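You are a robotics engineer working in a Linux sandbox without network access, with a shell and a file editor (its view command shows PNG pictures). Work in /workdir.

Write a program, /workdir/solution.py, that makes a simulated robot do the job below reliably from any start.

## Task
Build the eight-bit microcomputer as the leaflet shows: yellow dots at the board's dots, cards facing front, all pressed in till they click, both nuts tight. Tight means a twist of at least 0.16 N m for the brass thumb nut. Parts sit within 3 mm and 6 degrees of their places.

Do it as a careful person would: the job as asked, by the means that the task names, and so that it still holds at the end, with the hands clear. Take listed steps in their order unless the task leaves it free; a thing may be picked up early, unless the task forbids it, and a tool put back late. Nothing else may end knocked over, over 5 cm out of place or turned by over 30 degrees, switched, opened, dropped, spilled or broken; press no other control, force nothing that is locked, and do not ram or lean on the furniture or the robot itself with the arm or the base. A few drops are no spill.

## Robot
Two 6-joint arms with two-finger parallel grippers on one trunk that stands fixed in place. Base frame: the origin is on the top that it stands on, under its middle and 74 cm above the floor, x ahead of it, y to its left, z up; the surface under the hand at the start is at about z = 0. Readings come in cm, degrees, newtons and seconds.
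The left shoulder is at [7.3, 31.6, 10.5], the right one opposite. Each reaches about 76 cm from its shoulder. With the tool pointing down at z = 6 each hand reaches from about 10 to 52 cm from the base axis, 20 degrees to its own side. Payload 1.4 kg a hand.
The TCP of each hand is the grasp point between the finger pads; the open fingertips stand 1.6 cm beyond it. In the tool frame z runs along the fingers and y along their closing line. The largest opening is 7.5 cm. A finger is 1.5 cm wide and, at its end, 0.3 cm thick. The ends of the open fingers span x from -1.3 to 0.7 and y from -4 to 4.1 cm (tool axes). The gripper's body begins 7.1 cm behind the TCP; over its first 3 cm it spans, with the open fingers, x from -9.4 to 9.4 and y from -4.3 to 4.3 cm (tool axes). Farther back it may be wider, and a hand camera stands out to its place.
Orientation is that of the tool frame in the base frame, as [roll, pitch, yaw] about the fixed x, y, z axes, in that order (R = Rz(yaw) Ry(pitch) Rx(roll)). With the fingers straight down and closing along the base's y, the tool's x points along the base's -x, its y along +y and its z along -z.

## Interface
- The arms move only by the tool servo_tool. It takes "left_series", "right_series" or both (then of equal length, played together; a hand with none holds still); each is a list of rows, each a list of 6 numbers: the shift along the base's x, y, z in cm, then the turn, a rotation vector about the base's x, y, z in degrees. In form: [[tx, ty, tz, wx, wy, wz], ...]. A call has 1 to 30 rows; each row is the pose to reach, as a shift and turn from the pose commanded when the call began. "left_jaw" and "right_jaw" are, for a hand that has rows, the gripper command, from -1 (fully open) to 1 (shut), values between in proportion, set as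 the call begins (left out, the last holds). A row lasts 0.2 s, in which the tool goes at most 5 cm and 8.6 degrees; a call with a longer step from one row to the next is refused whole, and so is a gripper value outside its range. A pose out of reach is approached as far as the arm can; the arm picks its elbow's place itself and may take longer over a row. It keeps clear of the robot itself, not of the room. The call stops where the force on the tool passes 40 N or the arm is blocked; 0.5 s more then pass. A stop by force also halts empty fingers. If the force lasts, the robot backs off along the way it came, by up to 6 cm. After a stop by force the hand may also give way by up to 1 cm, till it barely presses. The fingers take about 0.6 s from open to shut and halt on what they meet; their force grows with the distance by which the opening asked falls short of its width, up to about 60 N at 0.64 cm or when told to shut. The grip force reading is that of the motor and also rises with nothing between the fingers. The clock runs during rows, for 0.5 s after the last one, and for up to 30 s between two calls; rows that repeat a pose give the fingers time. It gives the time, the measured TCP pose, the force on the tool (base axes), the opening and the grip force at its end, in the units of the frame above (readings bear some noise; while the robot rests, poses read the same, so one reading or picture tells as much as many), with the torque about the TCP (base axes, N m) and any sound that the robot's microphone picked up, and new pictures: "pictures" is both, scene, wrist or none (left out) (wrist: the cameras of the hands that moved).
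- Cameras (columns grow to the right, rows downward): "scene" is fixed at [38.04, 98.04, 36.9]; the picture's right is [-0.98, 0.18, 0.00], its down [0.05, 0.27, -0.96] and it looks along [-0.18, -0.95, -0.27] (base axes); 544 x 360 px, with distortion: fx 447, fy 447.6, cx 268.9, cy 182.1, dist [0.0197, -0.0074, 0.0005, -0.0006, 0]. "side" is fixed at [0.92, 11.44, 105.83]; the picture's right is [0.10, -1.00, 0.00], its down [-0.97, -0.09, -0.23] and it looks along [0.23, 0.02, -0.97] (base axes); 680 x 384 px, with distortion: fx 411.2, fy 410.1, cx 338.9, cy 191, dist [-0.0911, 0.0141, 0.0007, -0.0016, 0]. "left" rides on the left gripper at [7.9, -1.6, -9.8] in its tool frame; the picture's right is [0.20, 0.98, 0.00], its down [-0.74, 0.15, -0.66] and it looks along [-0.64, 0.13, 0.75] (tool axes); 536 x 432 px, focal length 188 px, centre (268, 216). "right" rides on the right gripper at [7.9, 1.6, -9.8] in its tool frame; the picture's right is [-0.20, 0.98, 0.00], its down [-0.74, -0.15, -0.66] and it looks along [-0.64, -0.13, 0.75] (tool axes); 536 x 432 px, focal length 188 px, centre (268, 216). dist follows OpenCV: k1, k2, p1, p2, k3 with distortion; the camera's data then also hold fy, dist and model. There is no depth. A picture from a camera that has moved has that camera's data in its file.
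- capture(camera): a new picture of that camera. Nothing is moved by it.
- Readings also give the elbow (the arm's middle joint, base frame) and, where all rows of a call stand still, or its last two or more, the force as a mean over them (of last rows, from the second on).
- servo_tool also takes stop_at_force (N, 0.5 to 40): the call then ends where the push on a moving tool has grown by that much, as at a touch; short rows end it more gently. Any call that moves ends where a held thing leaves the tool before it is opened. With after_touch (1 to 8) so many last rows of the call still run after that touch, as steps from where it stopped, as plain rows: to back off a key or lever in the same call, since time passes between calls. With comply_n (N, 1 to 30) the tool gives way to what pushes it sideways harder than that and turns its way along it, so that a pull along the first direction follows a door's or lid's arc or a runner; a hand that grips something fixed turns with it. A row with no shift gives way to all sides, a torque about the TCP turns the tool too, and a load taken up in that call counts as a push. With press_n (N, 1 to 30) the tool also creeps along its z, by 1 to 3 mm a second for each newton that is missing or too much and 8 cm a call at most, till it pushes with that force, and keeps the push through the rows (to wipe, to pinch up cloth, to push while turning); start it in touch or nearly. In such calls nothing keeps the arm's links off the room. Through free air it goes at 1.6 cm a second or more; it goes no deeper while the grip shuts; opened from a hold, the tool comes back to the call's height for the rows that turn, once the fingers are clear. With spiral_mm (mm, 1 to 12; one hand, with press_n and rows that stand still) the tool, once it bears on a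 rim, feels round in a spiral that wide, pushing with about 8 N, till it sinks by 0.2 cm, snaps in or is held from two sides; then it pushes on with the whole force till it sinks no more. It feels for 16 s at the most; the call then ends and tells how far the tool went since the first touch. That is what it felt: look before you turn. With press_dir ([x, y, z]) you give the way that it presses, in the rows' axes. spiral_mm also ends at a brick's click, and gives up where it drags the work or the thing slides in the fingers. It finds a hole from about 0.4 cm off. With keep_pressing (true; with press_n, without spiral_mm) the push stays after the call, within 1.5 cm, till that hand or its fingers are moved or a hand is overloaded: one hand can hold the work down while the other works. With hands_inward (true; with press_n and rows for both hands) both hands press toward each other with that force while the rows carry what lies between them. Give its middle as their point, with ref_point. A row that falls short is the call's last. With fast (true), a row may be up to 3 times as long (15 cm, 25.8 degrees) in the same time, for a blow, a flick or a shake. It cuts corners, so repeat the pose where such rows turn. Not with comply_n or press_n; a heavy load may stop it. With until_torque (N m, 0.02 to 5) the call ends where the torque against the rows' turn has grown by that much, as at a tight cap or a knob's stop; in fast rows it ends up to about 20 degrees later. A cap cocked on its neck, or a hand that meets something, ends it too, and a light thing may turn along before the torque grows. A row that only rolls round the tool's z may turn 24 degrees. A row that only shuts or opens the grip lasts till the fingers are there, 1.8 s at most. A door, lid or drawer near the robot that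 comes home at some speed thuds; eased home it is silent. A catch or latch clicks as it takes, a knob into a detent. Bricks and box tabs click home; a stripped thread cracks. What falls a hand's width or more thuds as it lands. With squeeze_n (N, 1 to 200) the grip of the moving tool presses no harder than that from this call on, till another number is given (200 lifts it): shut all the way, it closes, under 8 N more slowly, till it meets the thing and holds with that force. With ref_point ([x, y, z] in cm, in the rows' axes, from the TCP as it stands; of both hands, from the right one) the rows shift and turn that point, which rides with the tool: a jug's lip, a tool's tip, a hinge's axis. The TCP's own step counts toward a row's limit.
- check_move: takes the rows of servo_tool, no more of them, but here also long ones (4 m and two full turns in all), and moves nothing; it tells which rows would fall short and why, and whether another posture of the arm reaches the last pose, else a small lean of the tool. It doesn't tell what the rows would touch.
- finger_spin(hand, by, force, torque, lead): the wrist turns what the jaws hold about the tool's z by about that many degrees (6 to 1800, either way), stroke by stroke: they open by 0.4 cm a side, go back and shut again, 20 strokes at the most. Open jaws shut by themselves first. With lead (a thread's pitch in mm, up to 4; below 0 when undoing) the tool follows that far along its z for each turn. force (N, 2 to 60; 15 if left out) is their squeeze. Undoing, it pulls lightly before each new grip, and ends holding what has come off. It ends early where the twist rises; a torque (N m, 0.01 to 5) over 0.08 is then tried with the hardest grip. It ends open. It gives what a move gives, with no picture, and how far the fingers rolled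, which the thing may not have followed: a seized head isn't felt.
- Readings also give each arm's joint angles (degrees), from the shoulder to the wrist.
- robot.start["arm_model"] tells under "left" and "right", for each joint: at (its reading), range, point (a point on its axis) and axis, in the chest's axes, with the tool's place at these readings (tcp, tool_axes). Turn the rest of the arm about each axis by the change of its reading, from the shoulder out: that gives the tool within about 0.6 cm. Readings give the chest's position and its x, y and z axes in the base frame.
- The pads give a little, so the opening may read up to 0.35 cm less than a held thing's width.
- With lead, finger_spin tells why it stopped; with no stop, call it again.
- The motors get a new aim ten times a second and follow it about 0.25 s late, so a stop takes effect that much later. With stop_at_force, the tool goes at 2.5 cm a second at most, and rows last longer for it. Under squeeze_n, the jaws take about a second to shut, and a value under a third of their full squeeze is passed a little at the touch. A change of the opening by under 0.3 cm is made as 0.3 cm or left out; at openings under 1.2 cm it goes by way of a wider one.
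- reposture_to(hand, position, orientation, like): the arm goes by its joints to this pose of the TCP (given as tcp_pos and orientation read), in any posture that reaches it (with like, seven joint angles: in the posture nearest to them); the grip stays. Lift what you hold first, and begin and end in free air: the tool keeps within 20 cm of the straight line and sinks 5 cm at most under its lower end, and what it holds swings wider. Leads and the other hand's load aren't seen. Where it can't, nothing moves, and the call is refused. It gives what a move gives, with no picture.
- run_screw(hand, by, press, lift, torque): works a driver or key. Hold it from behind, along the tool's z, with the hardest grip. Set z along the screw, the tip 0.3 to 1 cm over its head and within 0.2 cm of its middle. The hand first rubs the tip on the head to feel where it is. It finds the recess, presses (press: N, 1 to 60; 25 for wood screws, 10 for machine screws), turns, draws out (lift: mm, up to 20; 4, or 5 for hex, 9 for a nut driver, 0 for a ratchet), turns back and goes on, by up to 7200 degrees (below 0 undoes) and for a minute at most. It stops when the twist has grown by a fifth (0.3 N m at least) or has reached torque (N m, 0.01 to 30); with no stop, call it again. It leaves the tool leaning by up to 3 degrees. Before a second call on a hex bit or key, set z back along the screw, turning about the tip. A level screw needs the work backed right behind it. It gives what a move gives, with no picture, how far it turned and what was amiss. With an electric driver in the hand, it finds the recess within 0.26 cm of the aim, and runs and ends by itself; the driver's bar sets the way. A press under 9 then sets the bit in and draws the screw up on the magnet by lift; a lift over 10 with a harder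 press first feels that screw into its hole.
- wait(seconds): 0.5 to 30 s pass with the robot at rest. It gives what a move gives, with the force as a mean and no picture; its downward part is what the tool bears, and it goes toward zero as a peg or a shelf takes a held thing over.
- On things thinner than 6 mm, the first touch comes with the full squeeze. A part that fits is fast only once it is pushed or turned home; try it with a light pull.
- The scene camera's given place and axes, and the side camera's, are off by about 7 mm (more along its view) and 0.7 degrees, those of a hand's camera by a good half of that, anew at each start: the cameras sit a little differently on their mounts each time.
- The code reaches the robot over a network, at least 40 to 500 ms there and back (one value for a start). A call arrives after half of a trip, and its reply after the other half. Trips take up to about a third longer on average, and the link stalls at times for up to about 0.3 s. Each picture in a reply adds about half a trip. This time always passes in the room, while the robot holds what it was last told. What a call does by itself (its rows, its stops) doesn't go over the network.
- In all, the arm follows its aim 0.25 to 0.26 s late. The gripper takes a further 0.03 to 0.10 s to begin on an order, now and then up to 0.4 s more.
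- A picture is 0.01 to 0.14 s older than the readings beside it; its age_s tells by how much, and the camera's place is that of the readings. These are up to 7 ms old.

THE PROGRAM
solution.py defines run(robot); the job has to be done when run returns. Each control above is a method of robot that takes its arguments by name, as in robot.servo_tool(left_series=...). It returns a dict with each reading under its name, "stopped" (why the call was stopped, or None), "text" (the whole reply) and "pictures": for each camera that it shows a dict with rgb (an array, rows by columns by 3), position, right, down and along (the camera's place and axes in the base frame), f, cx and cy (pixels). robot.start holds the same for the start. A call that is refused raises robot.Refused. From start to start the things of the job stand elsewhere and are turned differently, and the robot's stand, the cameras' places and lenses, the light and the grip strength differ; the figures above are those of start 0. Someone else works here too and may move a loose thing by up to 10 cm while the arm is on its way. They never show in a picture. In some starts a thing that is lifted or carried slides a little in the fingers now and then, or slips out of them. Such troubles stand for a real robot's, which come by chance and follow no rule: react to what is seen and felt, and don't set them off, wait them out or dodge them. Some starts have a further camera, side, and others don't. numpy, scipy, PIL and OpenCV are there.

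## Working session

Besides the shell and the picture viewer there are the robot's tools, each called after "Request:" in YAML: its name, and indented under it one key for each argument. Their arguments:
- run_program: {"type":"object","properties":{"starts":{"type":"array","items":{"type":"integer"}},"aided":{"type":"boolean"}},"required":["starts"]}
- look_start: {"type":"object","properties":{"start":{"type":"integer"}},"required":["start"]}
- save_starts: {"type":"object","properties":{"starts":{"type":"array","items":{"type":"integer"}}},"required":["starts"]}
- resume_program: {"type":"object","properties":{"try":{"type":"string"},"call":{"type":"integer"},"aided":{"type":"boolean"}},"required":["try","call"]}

Start 0 reads:
time: 0.0
left_tcp_pos: [19.53, 52.29, 11.56]
left_orientation: [-179.6, -0.8, -179.4]
left_ft_force: [-1.1, 0.9, 1.1]
left_wrist_torque: [0.04, -0.01, -0.01]
left_finger_gap: 7.49
left_finger_force: 0.0
left_joint angles: [-51.0, 3.8, 0.0, 102.9, 74.0, 90.4, -50.4]
left_elbow: [8.41, 32.89, 36.79]
right_tcp_pos: [39.78, -29.36, 12.5]
right_orientation: [179.3, -0.6, 179.8]
right_ft_force: [-1.3, 0.8, 1.2]
right_wrist_torque: [0.01, 0.01, 0.02]
right_finger_gap: 7.49
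right_finger_force: 0.1
right_joint angles: [0.6, 25.3, 0.0, 73.6, 81.7, 89.3, 0.8]
right_elbow: [19.3, -29.9, 34.42]
chest position: [-0.02, 0.01, 10.51]
chest axes: [[1.0, 0.0, 0.0], [0.0, 1.0, 0.0], [0.0, 0.0, 1.0]]
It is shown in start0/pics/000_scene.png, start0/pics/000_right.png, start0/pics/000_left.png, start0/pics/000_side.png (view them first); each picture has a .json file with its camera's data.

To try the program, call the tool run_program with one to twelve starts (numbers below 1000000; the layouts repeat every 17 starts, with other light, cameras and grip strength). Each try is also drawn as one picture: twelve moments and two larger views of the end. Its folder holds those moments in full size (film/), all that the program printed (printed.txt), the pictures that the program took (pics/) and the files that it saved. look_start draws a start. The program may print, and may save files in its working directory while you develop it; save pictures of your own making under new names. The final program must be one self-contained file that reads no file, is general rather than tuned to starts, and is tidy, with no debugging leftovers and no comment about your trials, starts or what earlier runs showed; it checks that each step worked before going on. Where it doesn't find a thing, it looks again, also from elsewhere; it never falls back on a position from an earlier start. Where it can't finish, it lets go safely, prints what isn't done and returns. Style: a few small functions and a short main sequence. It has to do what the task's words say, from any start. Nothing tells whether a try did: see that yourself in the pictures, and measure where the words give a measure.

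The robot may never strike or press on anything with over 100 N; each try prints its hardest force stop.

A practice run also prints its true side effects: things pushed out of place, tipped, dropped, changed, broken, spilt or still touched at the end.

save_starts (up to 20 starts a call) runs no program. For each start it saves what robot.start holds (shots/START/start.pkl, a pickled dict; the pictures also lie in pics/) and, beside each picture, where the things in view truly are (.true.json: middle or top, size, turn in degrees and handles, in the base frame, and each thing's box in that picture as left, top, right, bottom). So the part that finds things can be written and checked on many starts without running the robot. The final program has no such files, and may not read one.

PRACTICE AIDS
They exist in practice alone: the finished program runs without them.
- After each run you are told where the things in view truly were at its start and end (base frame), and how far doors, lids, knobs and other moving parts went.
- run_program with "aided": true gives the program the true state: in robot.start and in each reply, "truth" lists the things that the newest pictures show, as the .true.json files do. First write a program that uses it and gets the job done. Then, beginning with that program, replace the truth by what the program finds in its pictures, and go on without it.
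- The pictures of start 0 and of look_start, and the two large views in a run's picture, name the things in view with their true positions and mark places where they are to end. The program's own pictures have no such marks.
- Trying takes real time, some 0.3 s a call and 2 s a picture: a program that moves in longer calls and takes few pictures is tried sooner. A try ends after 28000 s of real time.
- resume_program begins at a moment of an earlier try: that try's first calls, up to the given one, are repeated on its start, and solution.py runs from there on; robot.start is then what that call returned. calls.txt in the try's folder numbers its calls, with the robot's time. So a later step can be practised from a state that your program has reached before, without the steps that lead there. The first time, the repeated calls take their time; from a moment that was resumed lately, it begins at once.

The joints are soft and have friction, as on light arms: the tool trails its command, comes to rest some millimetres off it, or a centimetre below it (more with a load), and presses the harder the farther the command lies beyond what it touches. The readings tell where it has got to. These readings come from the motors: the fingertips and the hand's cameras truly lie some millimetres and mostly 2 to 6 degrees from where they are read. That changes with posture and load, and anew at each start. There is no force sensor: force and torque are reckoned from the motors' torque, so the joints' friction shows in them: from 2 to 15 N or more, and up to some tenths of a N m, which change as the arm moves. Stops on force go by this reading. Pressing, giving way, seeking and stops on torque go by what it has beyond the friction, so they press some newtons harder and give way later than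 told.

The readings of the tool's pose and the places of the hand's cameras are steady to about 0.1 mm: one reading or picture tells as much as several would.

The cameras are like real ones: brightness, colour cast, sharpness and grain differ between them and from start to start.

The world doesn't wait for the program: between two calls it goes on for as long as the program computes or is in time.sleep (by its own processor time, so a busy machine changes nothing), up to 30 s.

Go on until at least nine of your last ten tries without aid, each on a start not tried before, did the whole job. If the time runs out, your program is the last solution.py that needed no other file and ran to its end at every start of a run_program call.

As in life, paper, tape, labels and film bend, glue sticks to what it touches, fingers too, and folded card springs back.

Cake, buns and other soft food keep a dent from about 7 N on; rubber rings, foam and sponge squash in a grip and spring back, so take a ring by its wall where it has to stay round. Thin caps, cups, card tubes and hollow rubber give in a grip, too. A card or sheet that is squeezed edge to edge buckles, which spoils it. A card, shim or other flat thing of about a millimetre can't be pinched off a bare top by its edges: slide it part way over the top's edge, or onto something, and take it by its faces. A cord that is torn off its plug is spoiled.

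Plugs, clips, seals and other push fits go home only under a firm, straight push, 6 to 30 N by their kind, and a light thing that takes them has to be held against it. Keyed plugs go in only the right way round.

```bash
cd /workdir; ls -laR . | head -60; nproc; free -g; python3 -V
```

```text
.:
total 16
drwxr-xr-x  4 agent agent 4096 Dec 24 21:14 .
drwxr-xr-x 22 root  root  4096 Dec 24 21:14 ..
drwxr-xr-x  2 agent agent 4096 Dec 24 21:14 pics
drwxr-xr-x  3 agent agent 4096 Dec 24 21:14 start0

./pics:
total 8
drwxr-xr-x 2 agent agent 4096 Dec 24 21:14 .
drwxr-xr-x 4 agent agent 4096 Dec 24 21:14 ..

./start0:
total 12
drwxr-xr-x 3 agent agent 4096 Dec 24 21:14 .
drwxr-xr-x 4 agent agent 4096 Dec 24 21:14 ..
drwxr-xr-x 2 agent agent 4096 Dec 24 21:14 pics

./start0/pics:
total 1304
drwxr-xr-x 2 agent agent   4096 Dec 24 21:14 .
drwxr-xr-x 3 agent agent   4096 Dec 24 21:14 ..
-rw-r--r-- 1 agent agent    194 Jan  1  1970 000_left.json
-rw-r--r-- 1 agent agent 306092 Jan  1  1970 000_left.png
-rw-r--r-- 1 agent agent    196 Jan  1  1970 000_right.json
-rw-r--r-- 1 agent agent 325487 Jan  1  1970 000_right.png
-rw-r--r-- 1 agent agent    273 Jan  1  1970 000_scene.json
-rw-r--r-- 1 agent agent 298281 Jan  1  1970 000_scene.png
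-rw-r--r-- 1 agent agent    273 Jan  1  1970 000_side.json
-rw-r--r-- 1 agent agent 376496 Jan  1  1970 000_side.png
2
               total        used        free      shared  buff/cache   available
Mem:               3           0           3           0           0           3
Swap:              0           0           0
Python 3.13.15
```

View /workdir/start0/pics/000_scene.png

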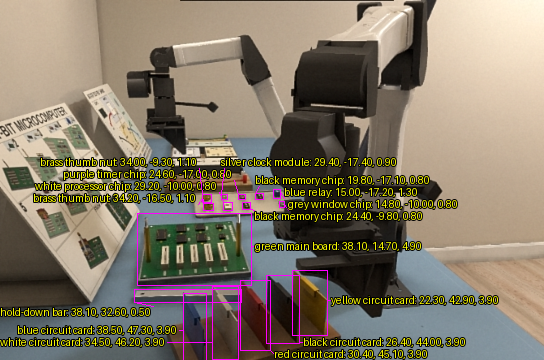

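View /workdir/start0/pics/000_right.png

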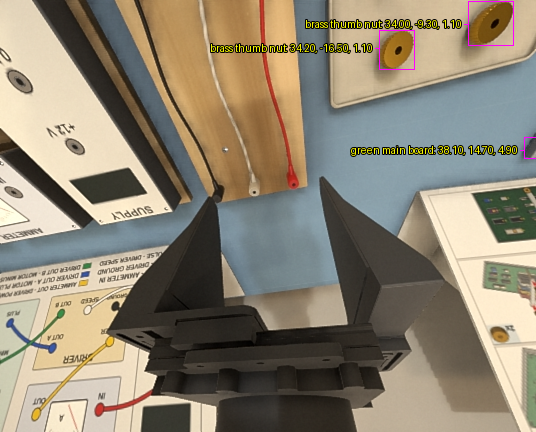

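View /workdir/start0/pics/000_left.png

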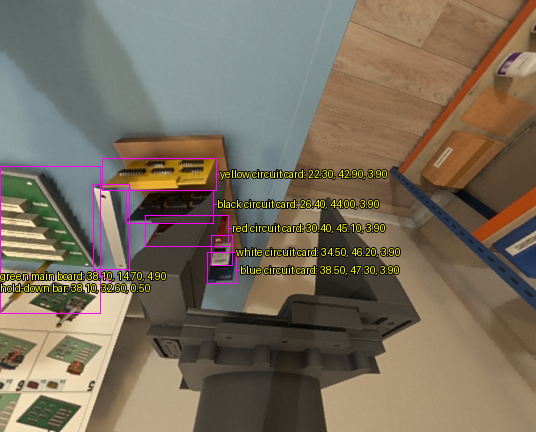

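View /workdir/start0/pics/000_side.png

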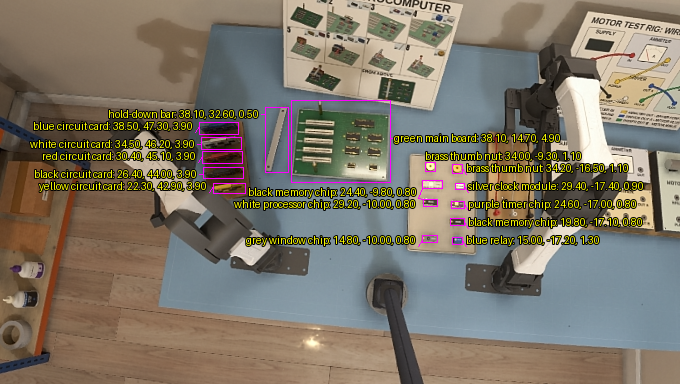

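Request:
save_starts:
  starts: [0,1,2,3,4,5,6,7,8,9,10,11,12,13,14,15,16]

```text
shots/0: start.pkl, pics/000_scene.true.json, pics/000_right.true.json, pics/000_left.true.json, pics/000_side.true.json
shots/1: start.pkl, pics/000_scene.true.json, pics/000_right.true.json, pics/000_left.true.json, pics/000_side.true.json
shots/2: start.pkl, pics/000_scene.true.json, pics/000_right.true.json, pics/000_left.true.json, pics/000_side.true.json
shots/3: start.pkl, pics/000_scene.true.json, pics/000_right.true.json, pics/000_left.true.json, pics/000_side.true.json
shots/4: start.pkl, pics/000_scene.true.json, pics/000_right.true.json, pics/000_left.true.json, pics/000_side.true.json
shots/5: start.pkl, pics/000_scene.true.json, pics/000_right.true.json, pics/000_left.true.json, pics/000_side.true.json
shots/6: start.pkl, pics/000_scene.true.json, pics/000_right.true.json, pics/000_left.true.json, pics/000_side.true.json
shots/7: start.pkl, pics/000_scene.true.json, pics/000_right.true.json, pics/000_left.true.json, pics/000_side.true.json
shots/8: start.pkl, pics/000_scene.true.json, pics/000_right.true.json, pics/000_left.true.json, pics/000_side.true.json
shots/9: start.pkl, pics/000_scene.true.json, pics/000_right.true.json, pics/000_left.true.json, pics/000_side.true.json
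shots/10: start.pkl, pics/000_scene.true.json, pics/000_right.true.json, pics/000_left.true.json, pics/000_side.true.json
shots/11: start.pkl, pics/000_scene.true.json, pics/000_right.true.json, pics/000_left.true.json, pics/000_side.true.json
shots/12: start.pkl, pics/000_scene.true.json, pics/000_right.true.json, pics/000_left.true.json, pics/000_side.true.json
shots/13: start.pkl, pics/000_scene.true.json, pics/000_right.true.json, pics/000_left.true.json, pics/000_side.true.json
shots/14: start.pkl, pics/000_scene.true.json, pics/000_right.true.json, pics/000_left.true.json, pics/000_side.true.json
shots/15: start.pkl, pics/000_scene.true.json, pics/000_right.true.json, pics/000_left.true.json, pics/000_side.true.json
shots/16: start.pkl, pics/000_scene.true.json, pics/000_right.true.json, pics/000_left.true.json, pics/000_side.true.json
```

```bash
cd /workdir; cat start0/pics/*.json; echo; ls -R shots | head -40; python3 -c "import cv2, scipy, numpy; print(cv2.__version__, scipy.__version__, numpy.__version__)"; pip list 2>/dev/null
```

```text
{"position": [11.89, 50.65, 21.5], "right": [-0.2134, 0.977, -0.0044], "down": [0.7454, 0.1657, 0.6457], "along": [0.6315, 0.1345, -0.7636], "f": 187.5, "cx": 268.0, "cy": 216.0, "age_s": 0.023}{"position": [31.99, -27.81, 22.38], "right": [0.2062, 0.9784, 0.0101], "down": [0.7442, -0.1636, 0.6477], "along": [0.6354, -0.126, -0.7618], "f": 187.5, "cx": 268.0, "cy": 216.0, "age_s": 0.044}{"position": [38.04, 98.04, 36.9], "right": [-0.9831, 0.1832, 0.0], "down": [0.0499, 0.2676, -0.9622], "along": [-0.1763, -0.9459, -0.2722], "f": 447.0, "cx": 268.9, "cy": 182.1, "fy": 447.6, "dist": [0.0197, -0.0074, 0.0005, -0.0006, 0], "model": "radial", "age_s": 0.103}{"position": [0.92, 11.44, 105.83], "right": [0.0959, -0.9954, 0.0],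 "down": [-0.9688, -0.0933, -0.2297], "along": [0.2286, 0.022, -0.9733], "f": 411.2, "cx": 338.9, "cy": 191.0, "fy": 410.1, "dist": [-0.0911, 0.0141, 0.0007, -0.0016, 0], "model": "radial", "age_s": 0.094}
shots:
0
1
10
11
12
13
14
15
16
2
3
4
5
6
7
8
9

shots/0:
pics
start.pkl

shots/0/pics:
000_left.json
000_left.png
000_left.true.json
000_right.json
000_right.png
000_right.true.json
000_scene.json
000_scene.png
000_scene.true.json
000_side.json
000_side.png
000_side.true.json

shots/1:
pics
start.pkl
4.12.0 1.16.1 2.3.5
```

```bash
cd /workdir; cat shots/0/pics/000_side.true.json; echo; python3 -c "
import pickle
s=pickle.load(open('shots/0/start.pkl','rb'))
for k,v in s.items():
    if k=='pictures':
        for c,p in v.items(): print(c,{a:(b if a!='rgb' else b.shape) for a,b in p.items()})
    else: print(k,repr(v))
"
```

```text
{"time_s": 0.0, "things": [{"name": "green main board", "centre": [38.1, 14.7, 4.9], "size": [25.6, 19.2, 9.8], "yaw": -89.0, "tilt": 0, "foot_top_z": [0.0, 9.8], "box": [291, 100, 390, 182]}, {"name": "hold-down bar", "centre": [38.1, 32.6, 0.5], "size": [1.8, 18.6, 1.0], "yaw": -96.0, "tilt": 0, "foot_top_z": [0.0, 1.0], "box": [265, 107, 288, 172]}, {"name": "white processor chip", "centre": [29.2, -10.0, 0.8], "size": [5.2, 1.6, 0.8], "yaw": -89.0, "tilt": 0, "foot_top_z": [0.4, 1.2], "box": [422, 180, 442, 188]}, {"name": "black memory chip", "centre": [19.8, -17.1, 0.8], "size": [3.7, 1.6, 0.8], "yaw": -89.0, "tilt": 0, "foot_top_z": [0.4, 1.2], "box": [450, 218, 464, 225]}, {"name": "black memory chip", "centre": [24.4, -9.8, 0.8], "size": [3.7, 1.6, 0.8], "yaw": -89.0, "tilt": 0, "foot_top_z": [0.4, 1.2], "box": [423, 199, 437, 206]}, {"name": "grey window chip", "centre": [14.8, -10.0, 0.8], "size": [3.7, 1.6, 0.8], "yaw": -89.0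, "tilt": 0, "foot_top_z": [0.4, 1.2], "box": [422, 235, 437, 242]}, {"name": "purple timer chip", "centre": [24.6, -17.0, 0.8], "size": [3.2, 1.6, 0.8], "yaw": -89.0, "tilt": 0, "foot_top_z": [0.4, 1.2], "box": [451, 201, 464, 208]}, {"name": "silver clock module", "centre": [29.4, -17.4, 0.9], "size": [2.0, 1.3, 0.9], "yaw": -89.0, "tilt": 0, "foot_top_z": [0.4, 1.3], "box": [455, 183, 464, 189]}, {"name": "blue relay", "centre": [15.0, -17.2, 1.3], "size": [2.0, 1.5, 1.9], "yaw": -89.0, "tilt": 0, "foot_top_z": [0.4, 2.3], "box": [452, 237, 462, 244]}, {"name": "red circuit card", "centre": [30.4, 45.1, 3.9], "size": [9.2, 0.8, 6.2], "yaw": -75.0, "tilt": 2, "foot_top_z": [0.8, 7.0], "box": [202, 151, 242, 163]}, {"name": "yellow circuit card", "centre": [22.3, 42.9, 3.9], "size": [9.2, 0.8, 6.2], "yaw": -75.0, "tilt": 2, "foot_top_z": [0.8, 7.0], "box": [213, 183, 245, 193]}, {"name": "blue circuit card", "centre": [38.5, 47.3, 3.9], "size": [9.2, 0.8, 6.2], "yaw": -75.0, "tilt": 2, "foot_top_z": [0.8, 7.0], "box": [199, 122, 238, 134]}, {"name": "white circuit card", "centre": [34.5, 46.2, 3.9], "size": [9.2, 0.8, 6.2], "yaw": -75.0, "tilt": 2, "foot_top_z": [0.8, 7.0], "box": [201, 137, 241, 149]}, {"name": "black circuit card", "centre": [26.4, 44.0, 3.9], "size": [9.2, 0.8, 6.2], "yaw": -75.0, "tilt": 2, "foot_top_z": [0.8, 7.0], "box": [203, 167, 243, 178]}, {"name": "brass thumb nut", "centre": [34.2, -16.5, 1.1], "size": [2.4, 2.4, 1.3], "yaw": -89.0, "tilt": 0, "foot_top_z": [0.4, 1.7], "box": [452, 164, 462, 173]}, {"name": "brass thumb nut", "centre": [34.0, -9.3, 1.1], "size": [2.4, 2.4, 1.3], "yaw": -89.0, "tilt": 0, "foot_top_z": [0.4, 1.7], "box": [425, 162, 435, 171]}]}
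stopped None
text 'time: 0.0\nleft_tcp_pos: [19.53, 52.29, 11.56]\nleft_orientation: [-179.6, -0.8, -179.4]\nleft_ft_force: [-1.1, 0.9, 1.1]\nleft_wrist_torque: [0.04, -0.01, -0.01]\nleft_finger_gap: 7.49\nleft_finger_force: 0.0\nleft_joint angles: [-51.0, 3.8, 0.0, 102.9, 74.0, 90.4, -50.4]\nleft_elbow: [8.41, 32.89, 36.79]\nright_tcp_pos: [39.78, -29.36, 12.5]\nright_orientation: [179.3, -0.6, 179.8]\nright_ft_force: [-1.3, 0.8, 1.2]\nright_wrist_torque: [0.01, 0.01, 0.02]\nright_finger_gap: 7.49\nright_finger_force: 0.1\nright_joint angles: [0.6, 25.3, 0.0, 73.6, 81.7, 89.3, 0.8]\nright_elbow: [19.3, -29.9, 34.42]\nchest position: [-0.02, 0.01, 10.51]\nchest axes: [[1.0, 0.0, 0.0], [0.0, 1.0, 0.0], [0.0, 0.0, 1.0]]'
time 0.0
left_tcp_pos [19.53, 52.29, 11.56]
left_orientation [-179.6, -0.8, -179.4]
left_ft_force [-1.1, 0.9, 1.1]
left_wrist_torque [0.04, -0.01, -0.01]
left_finger_gap 7.49
left_finger_force 0.0
left_joint angles [-51.0, 3.8, 0.0, 102.9, 74.0, 90.4, -50.4]
left_elbow [8.41, 32.89, 36.79]
right_tcp_pos [39.78, -29.36, 12.5]
right_orientation [179.3, -0.6, 179.8]
right_ft_force [-1.3, 0.8, 1.2]
right_wrist_torque [0.01, 0.01, 0.02]
right_finger_gap 7.49
right_finger_force 0.1
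right_joint angles [0.6, 25.3, 0.0, 73.6, 81.7, 89.3, 0.8]
right_elbow [19.3, -29.9, 34.42]
chest position [-0.02, 0.01, 10.51]
chest axes [[1.0, 0.0, 0.0], [0.0, 1.0, 0.0], [0.0, 0.0, 1.0]]
scene {'position': array([38.04, 98.04, 36.9 ]), 'right': array([-0.9831,  0.1832,  0.    ]), 'down': array([ 0.0499,  0.2676, -0.9622]), 'along': array([-0.1763, -0.9459, -0.2722]), 'f': 447.0, 'cx': 268.9, 'cy': 182.1, 'fy': 447.6, 'dist': array([ 0.0197, -0.0074,  0.0005, -0.0006,  0.    ]), 'model': 'radial', 'age_s': 0.103, 'rgb': (360, 544, 3)}
right {'position': array([ 31.99, -27.81,  22.38]), 'right': array([0.2062, 0.9784, 0.0101]), 'down': array([ 0.7442, -0.1636,  0.6477]), 'along': array([ 0.6354, -0.126 , -0.7618]), 'f': 187.5, 'cx': 268.0, 'cy': 216.0, 'age_s': 0.044, 'rgb': (432, 536, 3)}
left {'position': array([11.89, 50.65, 21.5 ]), 'right': array([-0.2134,  0.977 , -0.0044]), 'down': array([0.7454, 0.1657, 0.6457]), 'along': array([ 0.6315,  0.1345, -0.7636]), 'f': 187.5, 'cx': 268.0, 'cy': 216.0, 'age_s': 0.023, 'rgb': (432, 536, 3)}
side {'position': array([  0.92,  11.44, 105.83]), 'right': array([ 0.0959, -0.9954,  0.    ]), 'down': array([-0.9688, -0.0933, -0.2297]), 'along': array([ 0.2286,  0.022 , -0.9733]), 'f': 411.2, 'cx': 338.9, 'cy': 191.0, 'fy': 410.1, 'dist': array([-0.0911,  0.0141,  0.0007, -0.0016,  0.    ]), 'model': 'radial', 'age_s': 0.094, 'rgb': (384, 680, 3)}
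arm_model {'left': {'at': [-51.0, 3.85, 0.0, 102.93, 74.04, 90.37, -50.42], 'range': [[-148.0, 173.0], [-88.0, 118.0], [0.0, 0.0], [2.0, 175.0], [-88.0, 88.0], [2.0, 178.0], [-118.0, 118.0]], 'point': [[6.0, 30.0, -4.09], [7.26, 31.55, 0.0], [7.26, 31.55, 0.0], [8.38, 32.93, 26.34], [24.23, 52.5, 25.02], [26.65, 55.49, 17.56], [24.11, 52.4, 14.09]], 'axis': [[0.0, 0.0, -1.0], [-0.7771, 0.6294, 0.0], [0.0, 0.0, 0.0], [-0.7771, 0.6294, 0.0], [-0.7771, 0.6294, 0.0], [0.6293, 0.777, -0.0141], [0.0139, 0.0069, 0.9999]], 'slides': [False, False, False, False, False, False, False], 'tcp': [19.53, 52.27, 1.05], 'tool_axes': [[-0.9999, -0.01, 0.014], [-0.0101, 0.9999, -0.0067], [-0.0139, -0.0069, -0.9999]]}, 'right': {'at': [0.6, 25.35, 0.0, 73.59, 81.66, 89.26, 0.82], 'range': [[-148.0, 173.0], [-88.0, 118.0], [0.0, 0.0], [2.0, 175.0], [-88.0, 88.0], [2.0, 178.0], [-118.0, 118.0]], 'point': [[6.0, -30.0, -4.09], [8.0, -29.98, 0.0], [8.0, -29.98, 0.0], [19.3, -29.86, 23.86], [44.43, -29.6, 25.98], [48.31, -29.56, 18.54], [44.32, -29.55, 15.05]], 'axis': [[0.0, 0.0, 1.0], [-0.0104, 0.9999, 0.0], [0.0, 0.0, 0.0], [-0.0104, 0.9999, 0.0], [-0.0104, 0.9999, 0.0], [-0.9999, -0.0104, 0.0104], [-0.0105, 0.0129, -0.9999]], 'slides': [False, False, False, False, False, False, False], 'tcp': [39.78, -29.37, 2.0], 'tool_axes': [[-0.9999, 0.0038, 0.0106], [0.004, 0.9999, 0.0128], [-0.0105, 0.0129, -0.9999]]}}
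```

```bash
cd /workdir; mkdir -p v; python3 -c "
import pickle,cv2,numpy as np
ims=[]
for i in range(17):
    s=pickle.load(open(f'shots/{i}/start.pkl','rb'))
    print(i,list(s['pictures']),s['left_tcp_pos'],s['right_tcp_pos'],[(c,p['position'],p['rgb'].shape,p['f']) for c,p in s['pictures'].items() if c in('scene','side')])
    ims.append(s['pictures']['side']['rgb'][...,::-1])
ims=[cv2.resize(i,(680,384)) for i in ims]
cv2.imwrite('v/a.png',np.vstack([np.hstack(ims[i*2:i*2+2]) for i in range(3)]))
cv2.imwrite('v/b.png',np.vstack([np.hstack(ims[6+i*2:6+i*2+2]) for i in range(3)]))
cv2.imwrite('v/c.png',np.vstack([np.hstack(ims[11+i*2:11+i*2+2]) for i in range(3)]))
"
```

```text
0 ['scene', 'right', 'left', 'side'] [19.53, 52.29, 11.56] [39.78, -29.36, 12.5] [('scene', array([38.04, 98.04, 36.9 ]), (360, 544, 3), 447.0), ('side', array([  0.92,  11.44, 105.83]), (384, 680, 3), 411.2)]
1 ['scene', 'right', 'left', 'side'] [39.8, 29.36, 11.72] [39.75, -29.4, 12.47] [('scene', array([-15.63, -62.93,  51.24]), (360, 544, 3), 462.6), ('side', array([ -4.12,  -5.8 , 100.99]), (384, 680, 3), 433.0)]
2 ['scene', 'right', 'left', 'side'] [39.78, 29.41, 11.73] [39.83, -29.49, 12.49] [('scene', array([ 29.6 , -74.8 ,  45.22]), (360, 544, 3), 455.5), ('side', array([ -8.44, -43.01,  81.78]), (384, 680, 3), 448.1)]
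3 ['scene', 'right', 'left', 'side'] [39.66, 29.41, 11.7] [39.83, -29.41, 12.47] [('scene', array([-32.33,  65.37,  37.46]), (360, 544, 3), 478.9), ('side', array([  1.13, -11.06,  99.69]), (384, 680, 3), 399.0)]
4 ['scene', 'right', 'left', 'side'] [19.62, 52.24, 11.47] [39.83, -29.46, 12.45] [('scene', array([ 28.49, -73.9 ,  47.92]), (360, 544, 3), 454.4), ('side', array([  8.36,   1.85, 107.47]), (384, 680, 3), 376.7)]
5 ['scene', 'right', 'left', 'side'] [39.66, 29.4, 11.76] [39.75, -29.36, 12.49] [('scene', array([ -0.63, -72.56,  37.96]), (360, 544, 3), 478.9), ('side', array([ 28.4 , -22.14, 101.55]), (384, 680, 3), 386.4)]
6 ['scene', 'right', 'left', 'side'] [39.69, 29.38, 11.75] [39.73, -29.47, 12.46] [('scene', array([ 32.22, 101.41,  40.09]), (360, 544, 3), 431.5), ('side', array([-15.59,  67.35,  80.35]), (384, 680, 3), 394.7)]
7 ['scene', 'right', 'left', 'side'] [39.78, 29.39, 12.13] [39.95, -29.43, 12.71] [('scene', array([ 16.33, 106.48,  38.77]), (360, 544, 3), 478.9), ('side', array([-12.8 ,  52.83, 137.16]), (384, 680, 3), 439.2)]
8 ['scene', 'right', 'left', 'side'] [39.77, 29.35, 11.17] [39.9, -29.42, 12.47] [('scene', array([ 8.91, 91.47, 39.8 ]), (360, 544, 3), 478.9), ('side', array([ 25.05,  -2.12, 106.3 ]), (384, 680, 3), 354.7)]
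9 ['scene', 'right', 'left', 'side'] [39.78, 29.42, 11.7] [39.77, -29.42, 12.46] [('scene', array([   3.87, -120.35,   44.03]), (360, 544, 3), 478.9), ('side', array([  6.82,   8.79, 102.54]), (384, 680, 3), 390.6)]
10 ['scene', 'right', 'left', 'side'] [39.81, 29.41, 11.78] [39.79, -29.43, 12.49] [('scene', array([ 34.66, -72.03,  48.94]), (360, 544, 3), 436.8), ('side', array([ -5.62,   4.64, 103.26]), (384, 680, 3), 420.7)]
11 ['scene', 'right', 'left', 'side'] [39.75, 29.46, 11.78] [39.77, -29.51, 12.47] [('scene', array([-38.59,  81.33,  47.14]), (360, 544, 3), 478.9), ('side', array([-27.82,  16.28, 138.02]), (384, 680, 3), 481.9)]
12 ['scene', 'right', 'left', 'side'] [39.7, 29.42, 11.68] [39.72, -29.47, 12.48] [('scene', array([-36.32, -62.24,  44.1 ]), (360, 544, 3), 467.7), ('side', array([ 36.01,  -3.96, 107.63]), (384, 680, 3), 456.1)]
13 ['scene', 'right', 'left', 'side'] [39.72, 29.43, 11.75] [39.77, -29.4, 12.48] [('scene', array([  17.3 , -122.13,   44.68]), (360, 544, 3), 478.9), ('side', array([ 10.73,  20.92, 102.51]), (384, 680, 3), 462.9)]
14 ['scene', 'right', 'left', 'side'] [39.75, 29.38, 11.64] [39.77, -29.38, 12.41] [('scene', array([-50.78, -88.62,  49.26]), (360, 544, 3), 478.9), ('side', array([-7.57, -4.89, 99.85]), (384, 680, 3), 440.9)]
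15 ['scene', 'right', 'left', 'side'] [22.25, 61.53, 11.11] [39.57, -29.41, 12.99] [('scene', array([-32.97, -51.31,  52.99]), (360, 544, 3), 460.8), ('side', array([-14.65,   4.38, 141.98]), (384, 680, 3), 481.9)]
16 ['scene', 'right', 'left', 'side'] [39.78, 29.4, 11.76] [39.81, -29.42, 12.51] [('scene', array([-22.39, -71.53,  42.08]), (360, 544, 3), 436.6), ('side', array([  3.94,   6.34, 103.47]), (384, 680, 3), 428.1)]
```

View /workdir/v/a.png

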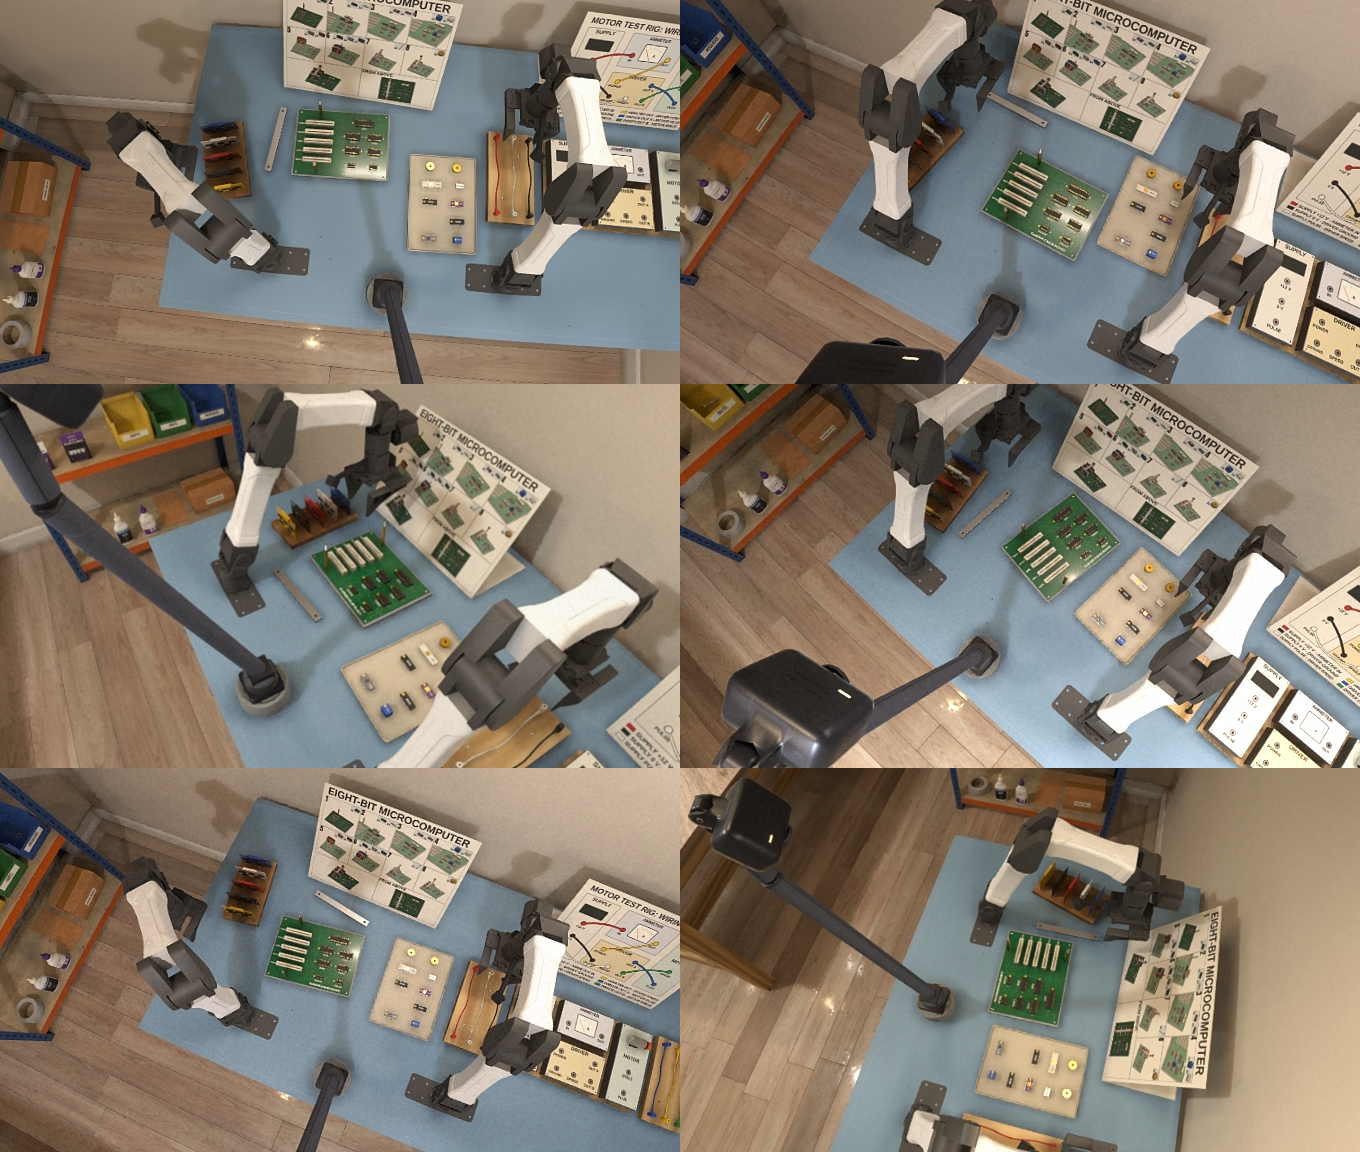

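View /workdir/v/b.png

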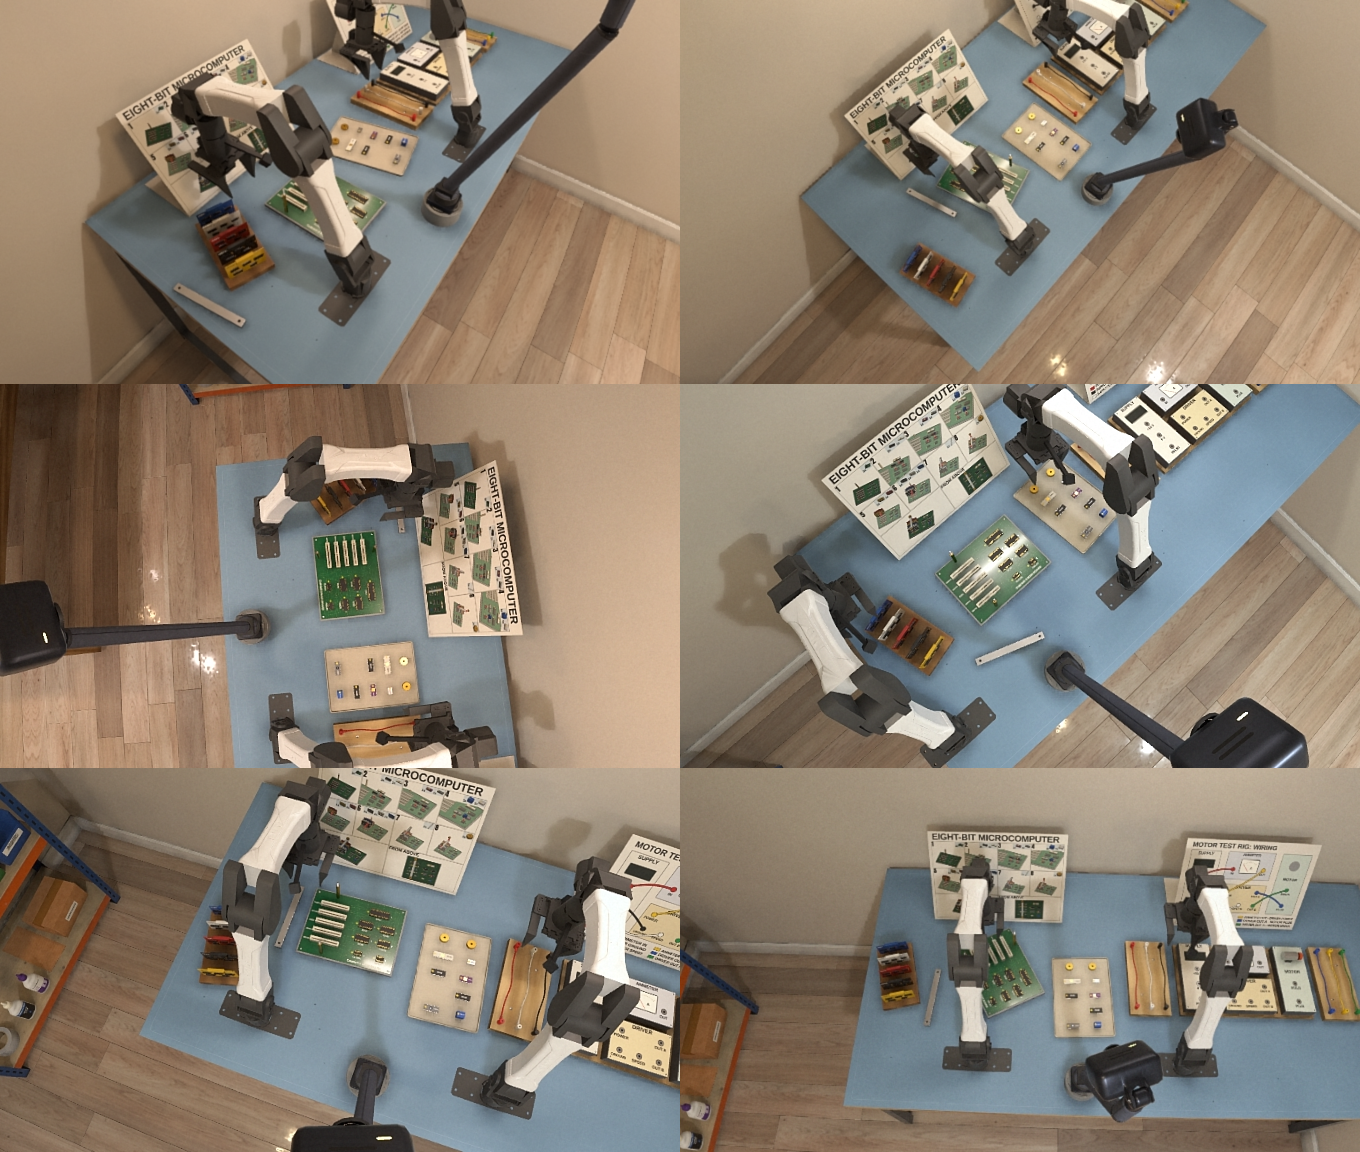

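View /workdir/v/c.png

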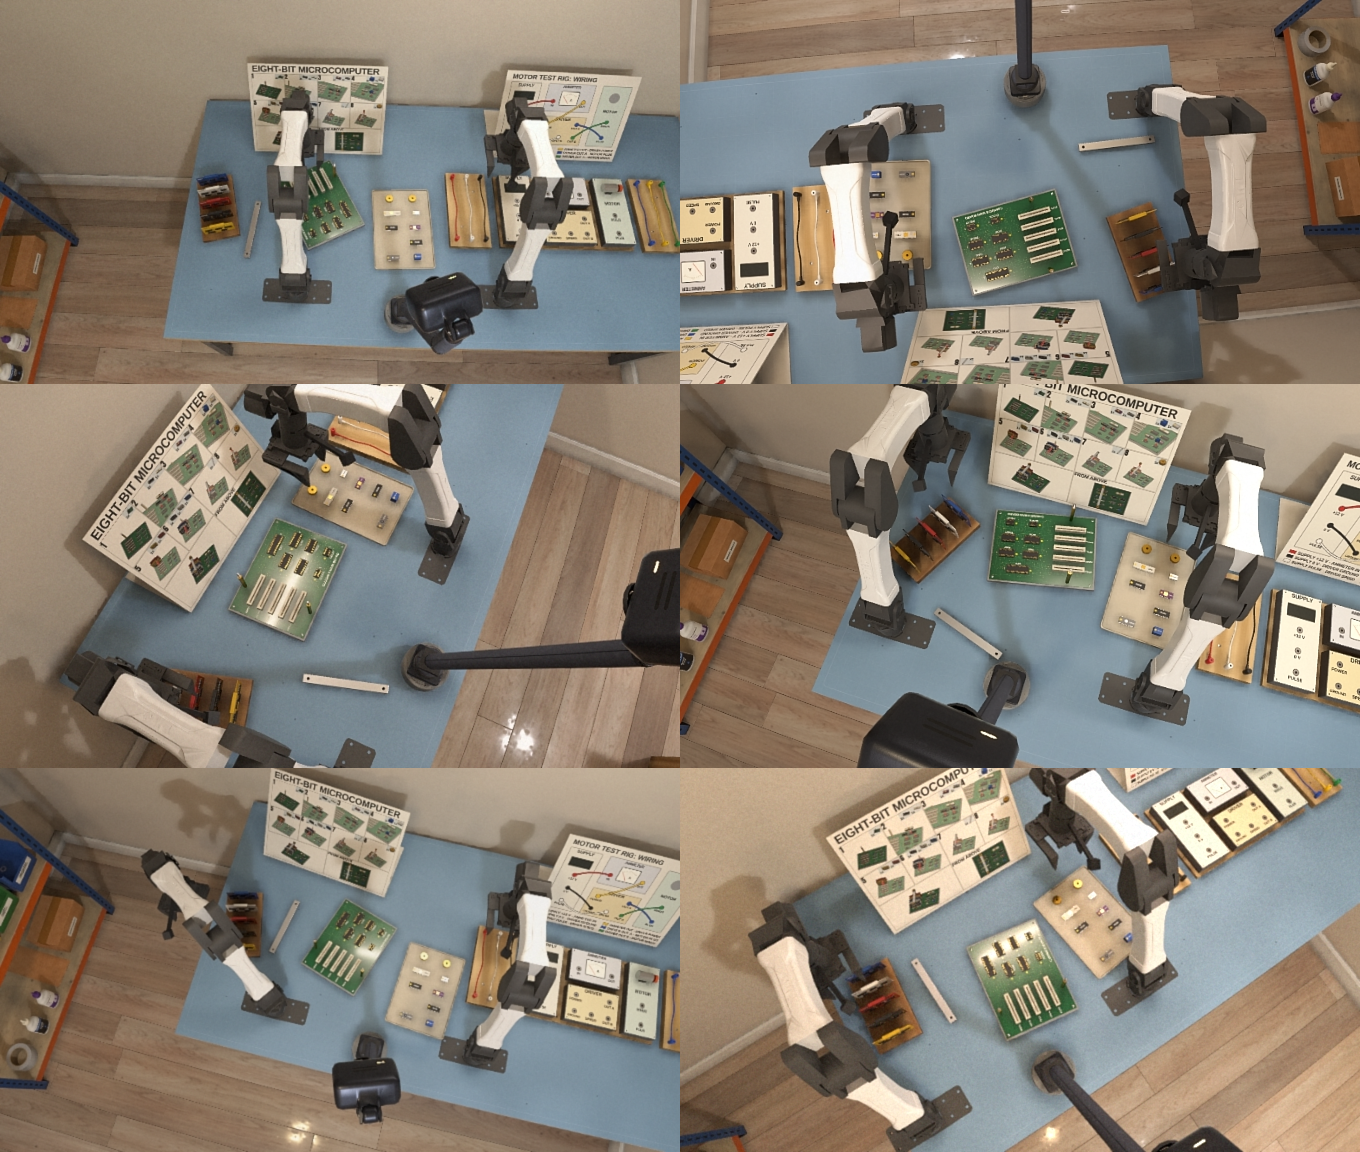

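```bash
cd /workdir; python3 -c "
import json,glob
for i in range(17):
    T={}
    for f in glob.glob(f'shots/{i}/pics/*.true.json'):
        for t in json.load(open(f))['things']:
            T[(t['name'],tuple(t['centre']))]=t
    print('--',i)
    print('; '.join(f\"{''.join(w[:3] for w in k[0].split()[:2])} {k[1][0]},{k[1][1]} {t['yaw']:.0f}\" for k,t in sorted(T.items())))
"
```

```text
-- 0
blacir 26.4,44.0 -75; blamem 19.8,-17.1 -89; blamem 24.4,-9.8 -89; blucir 38.5,47.3 -75; blurel 15.0,-17.2 -89; brathu 34.0,-9.3 -89; brathu 34.2,-16.5 -89; gremai 38.1,14.7 -89; grewin 14.8,-10.0 -89; holbar 38.1,32.6 -96; purtim 24.6,-17.0 -89; redcir 30.4,45.1 -75; silclo 29.4,-17.4 -89; whicir 34.5,46.2 -75; whipro 29.2,-10.0 -89; yelcir 22.3,42.9 -75
-- 1
blacir 23.4,37.9 -102; blamem 33.0,-25.5 -90; blamem 37.8,-18.4 -90; blucir 35.8,35.2 -102; blurel 28.2,-25.5 -90; brathu 47.4,-25.4 -90; brathu 47.4,-18.2 -90; gremai 28.7,2.4 -93; grewin 28.2,-18.3 -90; holbar 49.0,20.5 -5; purtim 37.8,-25.6 -90; redcir 27.6,37.0 -102; silclo 42.6,-26.2 -90; whicir 31.7,36.1 -102; whipro 42.6,-18.8 -90; yelcir 19.3,38.8 -102
-- 2
blacir 28.4,39.7 -86; blamem 23.2,-15.7 -93; blamem 28.3,-8.7 -93; blucir 40.9,40.7 -86; blurel 18.4,-15.5 -93; brathu 37.6,-16.1 -93; brathu 37.9,-8.9 -93; gremai 34.6,16.1 -90; grewin 18.7,-8.3 -93; holbar 16.8,19.6 -174; purtim 28.0,-15.9 -93; redcir 32.6,40.0 -86; silclo 32.8,-16.7 -93; whicir 36.7,40.3 -86; whipro 33.1,-9.3 -93; yelcir 24.2,39.4 -86
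-- 3
blacir 22.8,35.8 -82; blamem 30.3,-23.6 -95; blamem 35.7,-16.8 -95; blucir 35.3,37.5 -82; blurel 25.5,-23.2 -95; brathu 44.7,-24.7 -95; brathu 45.3,-17.5 -95; gremai 35.2,3.7 -10; grewin 26.2,-16.0 -95; holbar 28.9,24.8 -94; purtim 35.1,-24.0 -95; redcir 27.0,36.4 -82; silclo 39.8,-25.0 -95; whicir 31.2,36.9 -82; whipro 40.5,-17.7 -95; yelcir 18.7,35.2 -82
-- 4
blacir 37.1,43.5 -82; blamem 26.9,-15.8 -88; blamem 31.5,-8.5 -88; blucir 49.5,45.4 -82; blurel 22.1,-16.0 -88; brathu 41.0,-7.9 -88; brathu 41.3,-15.1 -88; gremai 29.9,17.7 -83; grewin 21.9,-8.8 -88; holbar 46.4,16.1 -11; purtim 31.7,-15.7 -88; redcir 41.2,44.2 -82; silclo 36.5,-16.1 -88; whicir 45.4,44.8 -82; whipro 36.3,-8.7 -88; yelcir 32.9,42.9 -82
-- 5
blacir 24.0,44.4 -108; blamem 24.5,-14.4 -90; blamem 29.2,-7.2 -90; blucir 36.0,40.5 -108; blurel 19.7,-14.4 -90; brathu 38.8,-6.9 -90; brathu 38.9,-14.1 -90; gremai 23.0,14.2 -88; grewin 19.6,-7.2 -90; holbar 29.8,30.4 -88; purtim 29.3,-14.4 -90; redcir 28.0,43.1 -108; silclo 34.1,-14.9 -90; whicir 32.0,41.8 -108; whipro 34.0,-7.5 -90; yelcir 20.0,45.8 -108
-- 6
blacir 31.4,40.4 -110; blamem 24.9,-15.5 -77; blamem 27.9,-7.4 -77; blucir 43.2,36.1 -110; blurel 20.2,-16.5 -77; brathu 37.3,-5.1 -77; brathu 38.9,-12.1 -77; gremai 25.3,15.7 180; grewin 18.6,-9.5 -77; holbar 28.9,53.0 -81; purtim 29.5,-14.4 -77; redcir 35.3,39.0 -110; silclo 34.3,-13.9 -77; whicir 39.3,37.5 -110; whipro 32.7,-6.7 -77; yelcir 27.4,41.9 -110
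-- 7
blacir 15.7,53.4 -78; blamem 19.6,-7.3 -89; blamem 24.2,0.0 -89; blucir 28.1,56.0 -78; blurel 14.8,-7.4 -89; brathu 33.8,0.5 -89; brathu 33.9,-6.7 -89; gremai 31.0,21.5 14; grewin 14.6,-0.2 -89; holbar 38.1,38.9 -76; purtim 24.4,-7.1 -89; redcir 19.8,54.3 -78; silclo 29.2,-7.6 -89; whicir 24.0,55.2 -78; whipro 29.0,-0.2 -89; yelcir 11.6,52.6 -78
-- 8
blacir 27.2,36.2 -61; blamem 28.1,-21.7 -90; blamem 33.0,-14.5 -90; blucir 38.3,42.3 -61; blurel 23.3,-21.6 -90; brathu 42.5,-21.5 -90; brathu 42.6,-14.3 -90; gremai 29.2,12.5 -90; grewin 23.4,-14.4 -90; holbar 47.0,33.0 0; purtim 32.9,-21.7 -90; redcir 30.9,38.3 -61; silclo 37.7,-22.3 -90; whicir 34.6,40.3 -61; whipro 37.8,-14.9 -90; yelcir 23.6,34.2 -61
-- 9
blacir 29.0,22.8 -74; blamem 28.7,-36.8 -83; blamem 32.6,-29.1 -83; blucir 41.2,26.2 -74; blurel 24.0,-37.3 -83; brathu 42.2,-27.7 -83; brathu 43.0,-34.9 -83; gremai 32.3,-4.1 -89; grewin 23.1,-30.2 -83; holbar 13.2,6.5 -19; purtim 33.5,-36.2 -83; redcir 33.1,23.9 -74; silclo 38.3,-36.2 -83; whicir 37.1,25.1 -74; whipro 37.5,-28.9 -83; yelcir 25.0,21.6 -74
-- 10
blacir 15.8,43.6 -75; blamem 26.3,-16.8 -86; blamem 30.5,-9.3 -86; blucir 28.0,46.9 -75; blurel 21.5,-17.2 -86; brathu 40.1,-8.4 -86; brathu 40.6,-15.6 -86; gremai 34.4,15.1 -87; grewin 21.0,-10.0 -86; holbar 33.2,32.3 -89; purtim 31.1,-16.5 -86; redcir 19.9,44.7 -75; silclo 35.9,-16.7 -86; whicir 23.9,45.8 -75; whipro 35.4,-9.3 -86; yelcir 11.8,42.5 -75
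-- 11
blacir 27.1,55.5 -76; blamem 21.8,-4.8 -88; blamem 26.3,2.6 -88; blucir 39.3,58.7 -76; blurel 17.1,-5.0 -88; brathu 35.9,3.2 -88; brathu 36.2,-4.0 -88; gremai 34.0,25.0 -153; grewin 16.8,2.2 -88; holbar 24.6,45.0 -95; purtim 26.6,-4.6 -88; redcir 31.2,56.6 -76; silclo 31.5,-5.0 -88; whicir 35.2,57.6 -76; whipro 31.2,2.4 -88; yelcir 23.0,54.5 -76
-- 12
blacir 37.8,23.9 -75; blamem 23.9,-37.1 -93; blamem 29.0,-30.2 -93; blucir 50.0,27.1 -75; blurel 19.1,-36.9 -93; brathu 38.3,-37.6 -93; brathu 38.6,-30.4 -93; gremai 37.3,-5.2 -79; grewin 19.4,-29.7 -93; holbar 15.6,21.1 -177; purtim 28.7,-37.3 -93; redcir 41.9,25.0 -75; silclo 33.4,-38.2 -93; whicir 45.9,26.0 -75; whipro 33.8,-30.8 -93; yelcir 33.8,22.8 -75
-- 13
blacir 37.1,25.0 -73; blamem 26.6,-36.5 -92; blamem 31.7,-29.5 -92; blucir 49.1,28.8 -73; blurel 21.8,-36.4 -92; brathu 41.0,-36.9 -92; brathu 41.3,-29.7 -92; gremai 36.4,-6.9 -88; grewin 22.1,-29.2 -92; holbar 14.3,10.1 -73; purtim 31.4,-36.7 -92; redcir 41.1,26.3 -73; silclo 36.1,-37.5 -92; whicir 45.1,27.5 -73; whipro 36.4,-30.1 -92; yelcir 33.1,23.7 -73
-- 14
blacir 25.0,29.7 -117; blamem 26.2,-29.7 -93; blamem 31.4,-22.8 -93; blucir 36.2,24.0 -117; blurel 21.4,-29.5 -93; brathu 40.6,-30.3 -93; brathu 41.0,-23.1 -93; gremai 34.0,1.2 101; grewin 21.8,-22.3 -93; holbar 8.8,12.2 -19; purtim 31.0,-30.0 -93; redcir 28.7,27.8 -117; silclo 35.8,-30.9 -93; whicir 32.5,25.9 -117; whipro 36.2,-23.5 -93; yelcir 21.2,31.6 -117
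-- 15
blacir 24.3,45.6 -76; blamem 16.5,-15.9 -96; blamem 22.0,-9.2 -96; blucir 36.6,48.6 -76; blurel 11.7,-15.5 -96; brathu 30.8,-17.1 -96; brathu 31.5,-9.9 -96; gremai 29.6,12.9 -19; grewin 12.4,-8.3 -96; holbar 31.0,34.0 -100; purtim 21.3,-16.4 -96; redcir 28.4,46.6 -76; silclo 26.0,-17.4 -96; whicir 32.5,47.6 -76; whipro 26.7,-10.1 -96; yelcir 20.3,44.6 -76
-- 16
blacir 30.8,26.4 -94; blamem 22.1,-33.6 -83; blamem 26.0,-25.8 -83; blucir 43.4,25.5 -94; blurel 17.3,-34.1 -83; brathu 35.5,-24.5 -83; brathu 36.4,-31.6 -83; gremai 23.1,-5.9 -8; grewin 16.5,-27.0 -83; holbar 32.0,14.0 92; purtim 26.8,-33.0 -83; redcir 35.0,26.1 -94; silclo 31.7,-33.0 -83; whicir 39.2,25.8 -94; whipro 30.8,-25.7 -83; yelcir 26.6,26.7 -94
```

```bash
cd /workdir; cat > solution.py <<'EOF'
import numpy as np, os, sys
from scipy.spatial.transform import Rotation as Rot
def R_of(o): return Rot.from_euler('xyz',o,degrees=True).as_matrix()
class Arm:
    def __init__(s,robot,side):
        s.r=robot;s.side=side
        s.p=np.array(robot.start[side+'_tcp_pos']);s.R=R_of(robot.start[side+'_orientation'])
    def go(s,p,R,pic=None,**k):
        d=np.array(p)-s.p; w=Rot.from_matrix(R@s.R.T).as_rotvec(degrees=True)
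        n=int(max(np.linalg.norm(d)/3,np.linalg.norm(w)/7))+1
        rows=[list(np.r_[d,w]*(i+1)/n) for i in range(n)]
        o=s.r.servo_tool(**{s.side+'_series':rows},**k)
        s.p=np.array(p,float);s.R=R
        print(o['text'])
        return o
def run(robot):
    print(os.getcwd(),os.listdir('.'),__file__ if '__file__' in globals() else None, dir(robot))
    L=Arm(robot,'left')
    D=R_of([180,0,180])
    L.go([25,45,22],D)
    Ry=lambda a:Rot.from_euler('y',a,degrees=True).as_matrix()
    for y in (28,18,8):
        for z in (26,17):
            L.go([46,y,z],Ry(-20)@D)
            o=robot.capture(camera='left')
    print(o.keys(),o['text'])
    L.go([38,14,16],Ry(15)@D)
    o=robot.capture(camera='left')
    o=robot.capture(camera='scene')
EOF
```

```text
(no output)
```

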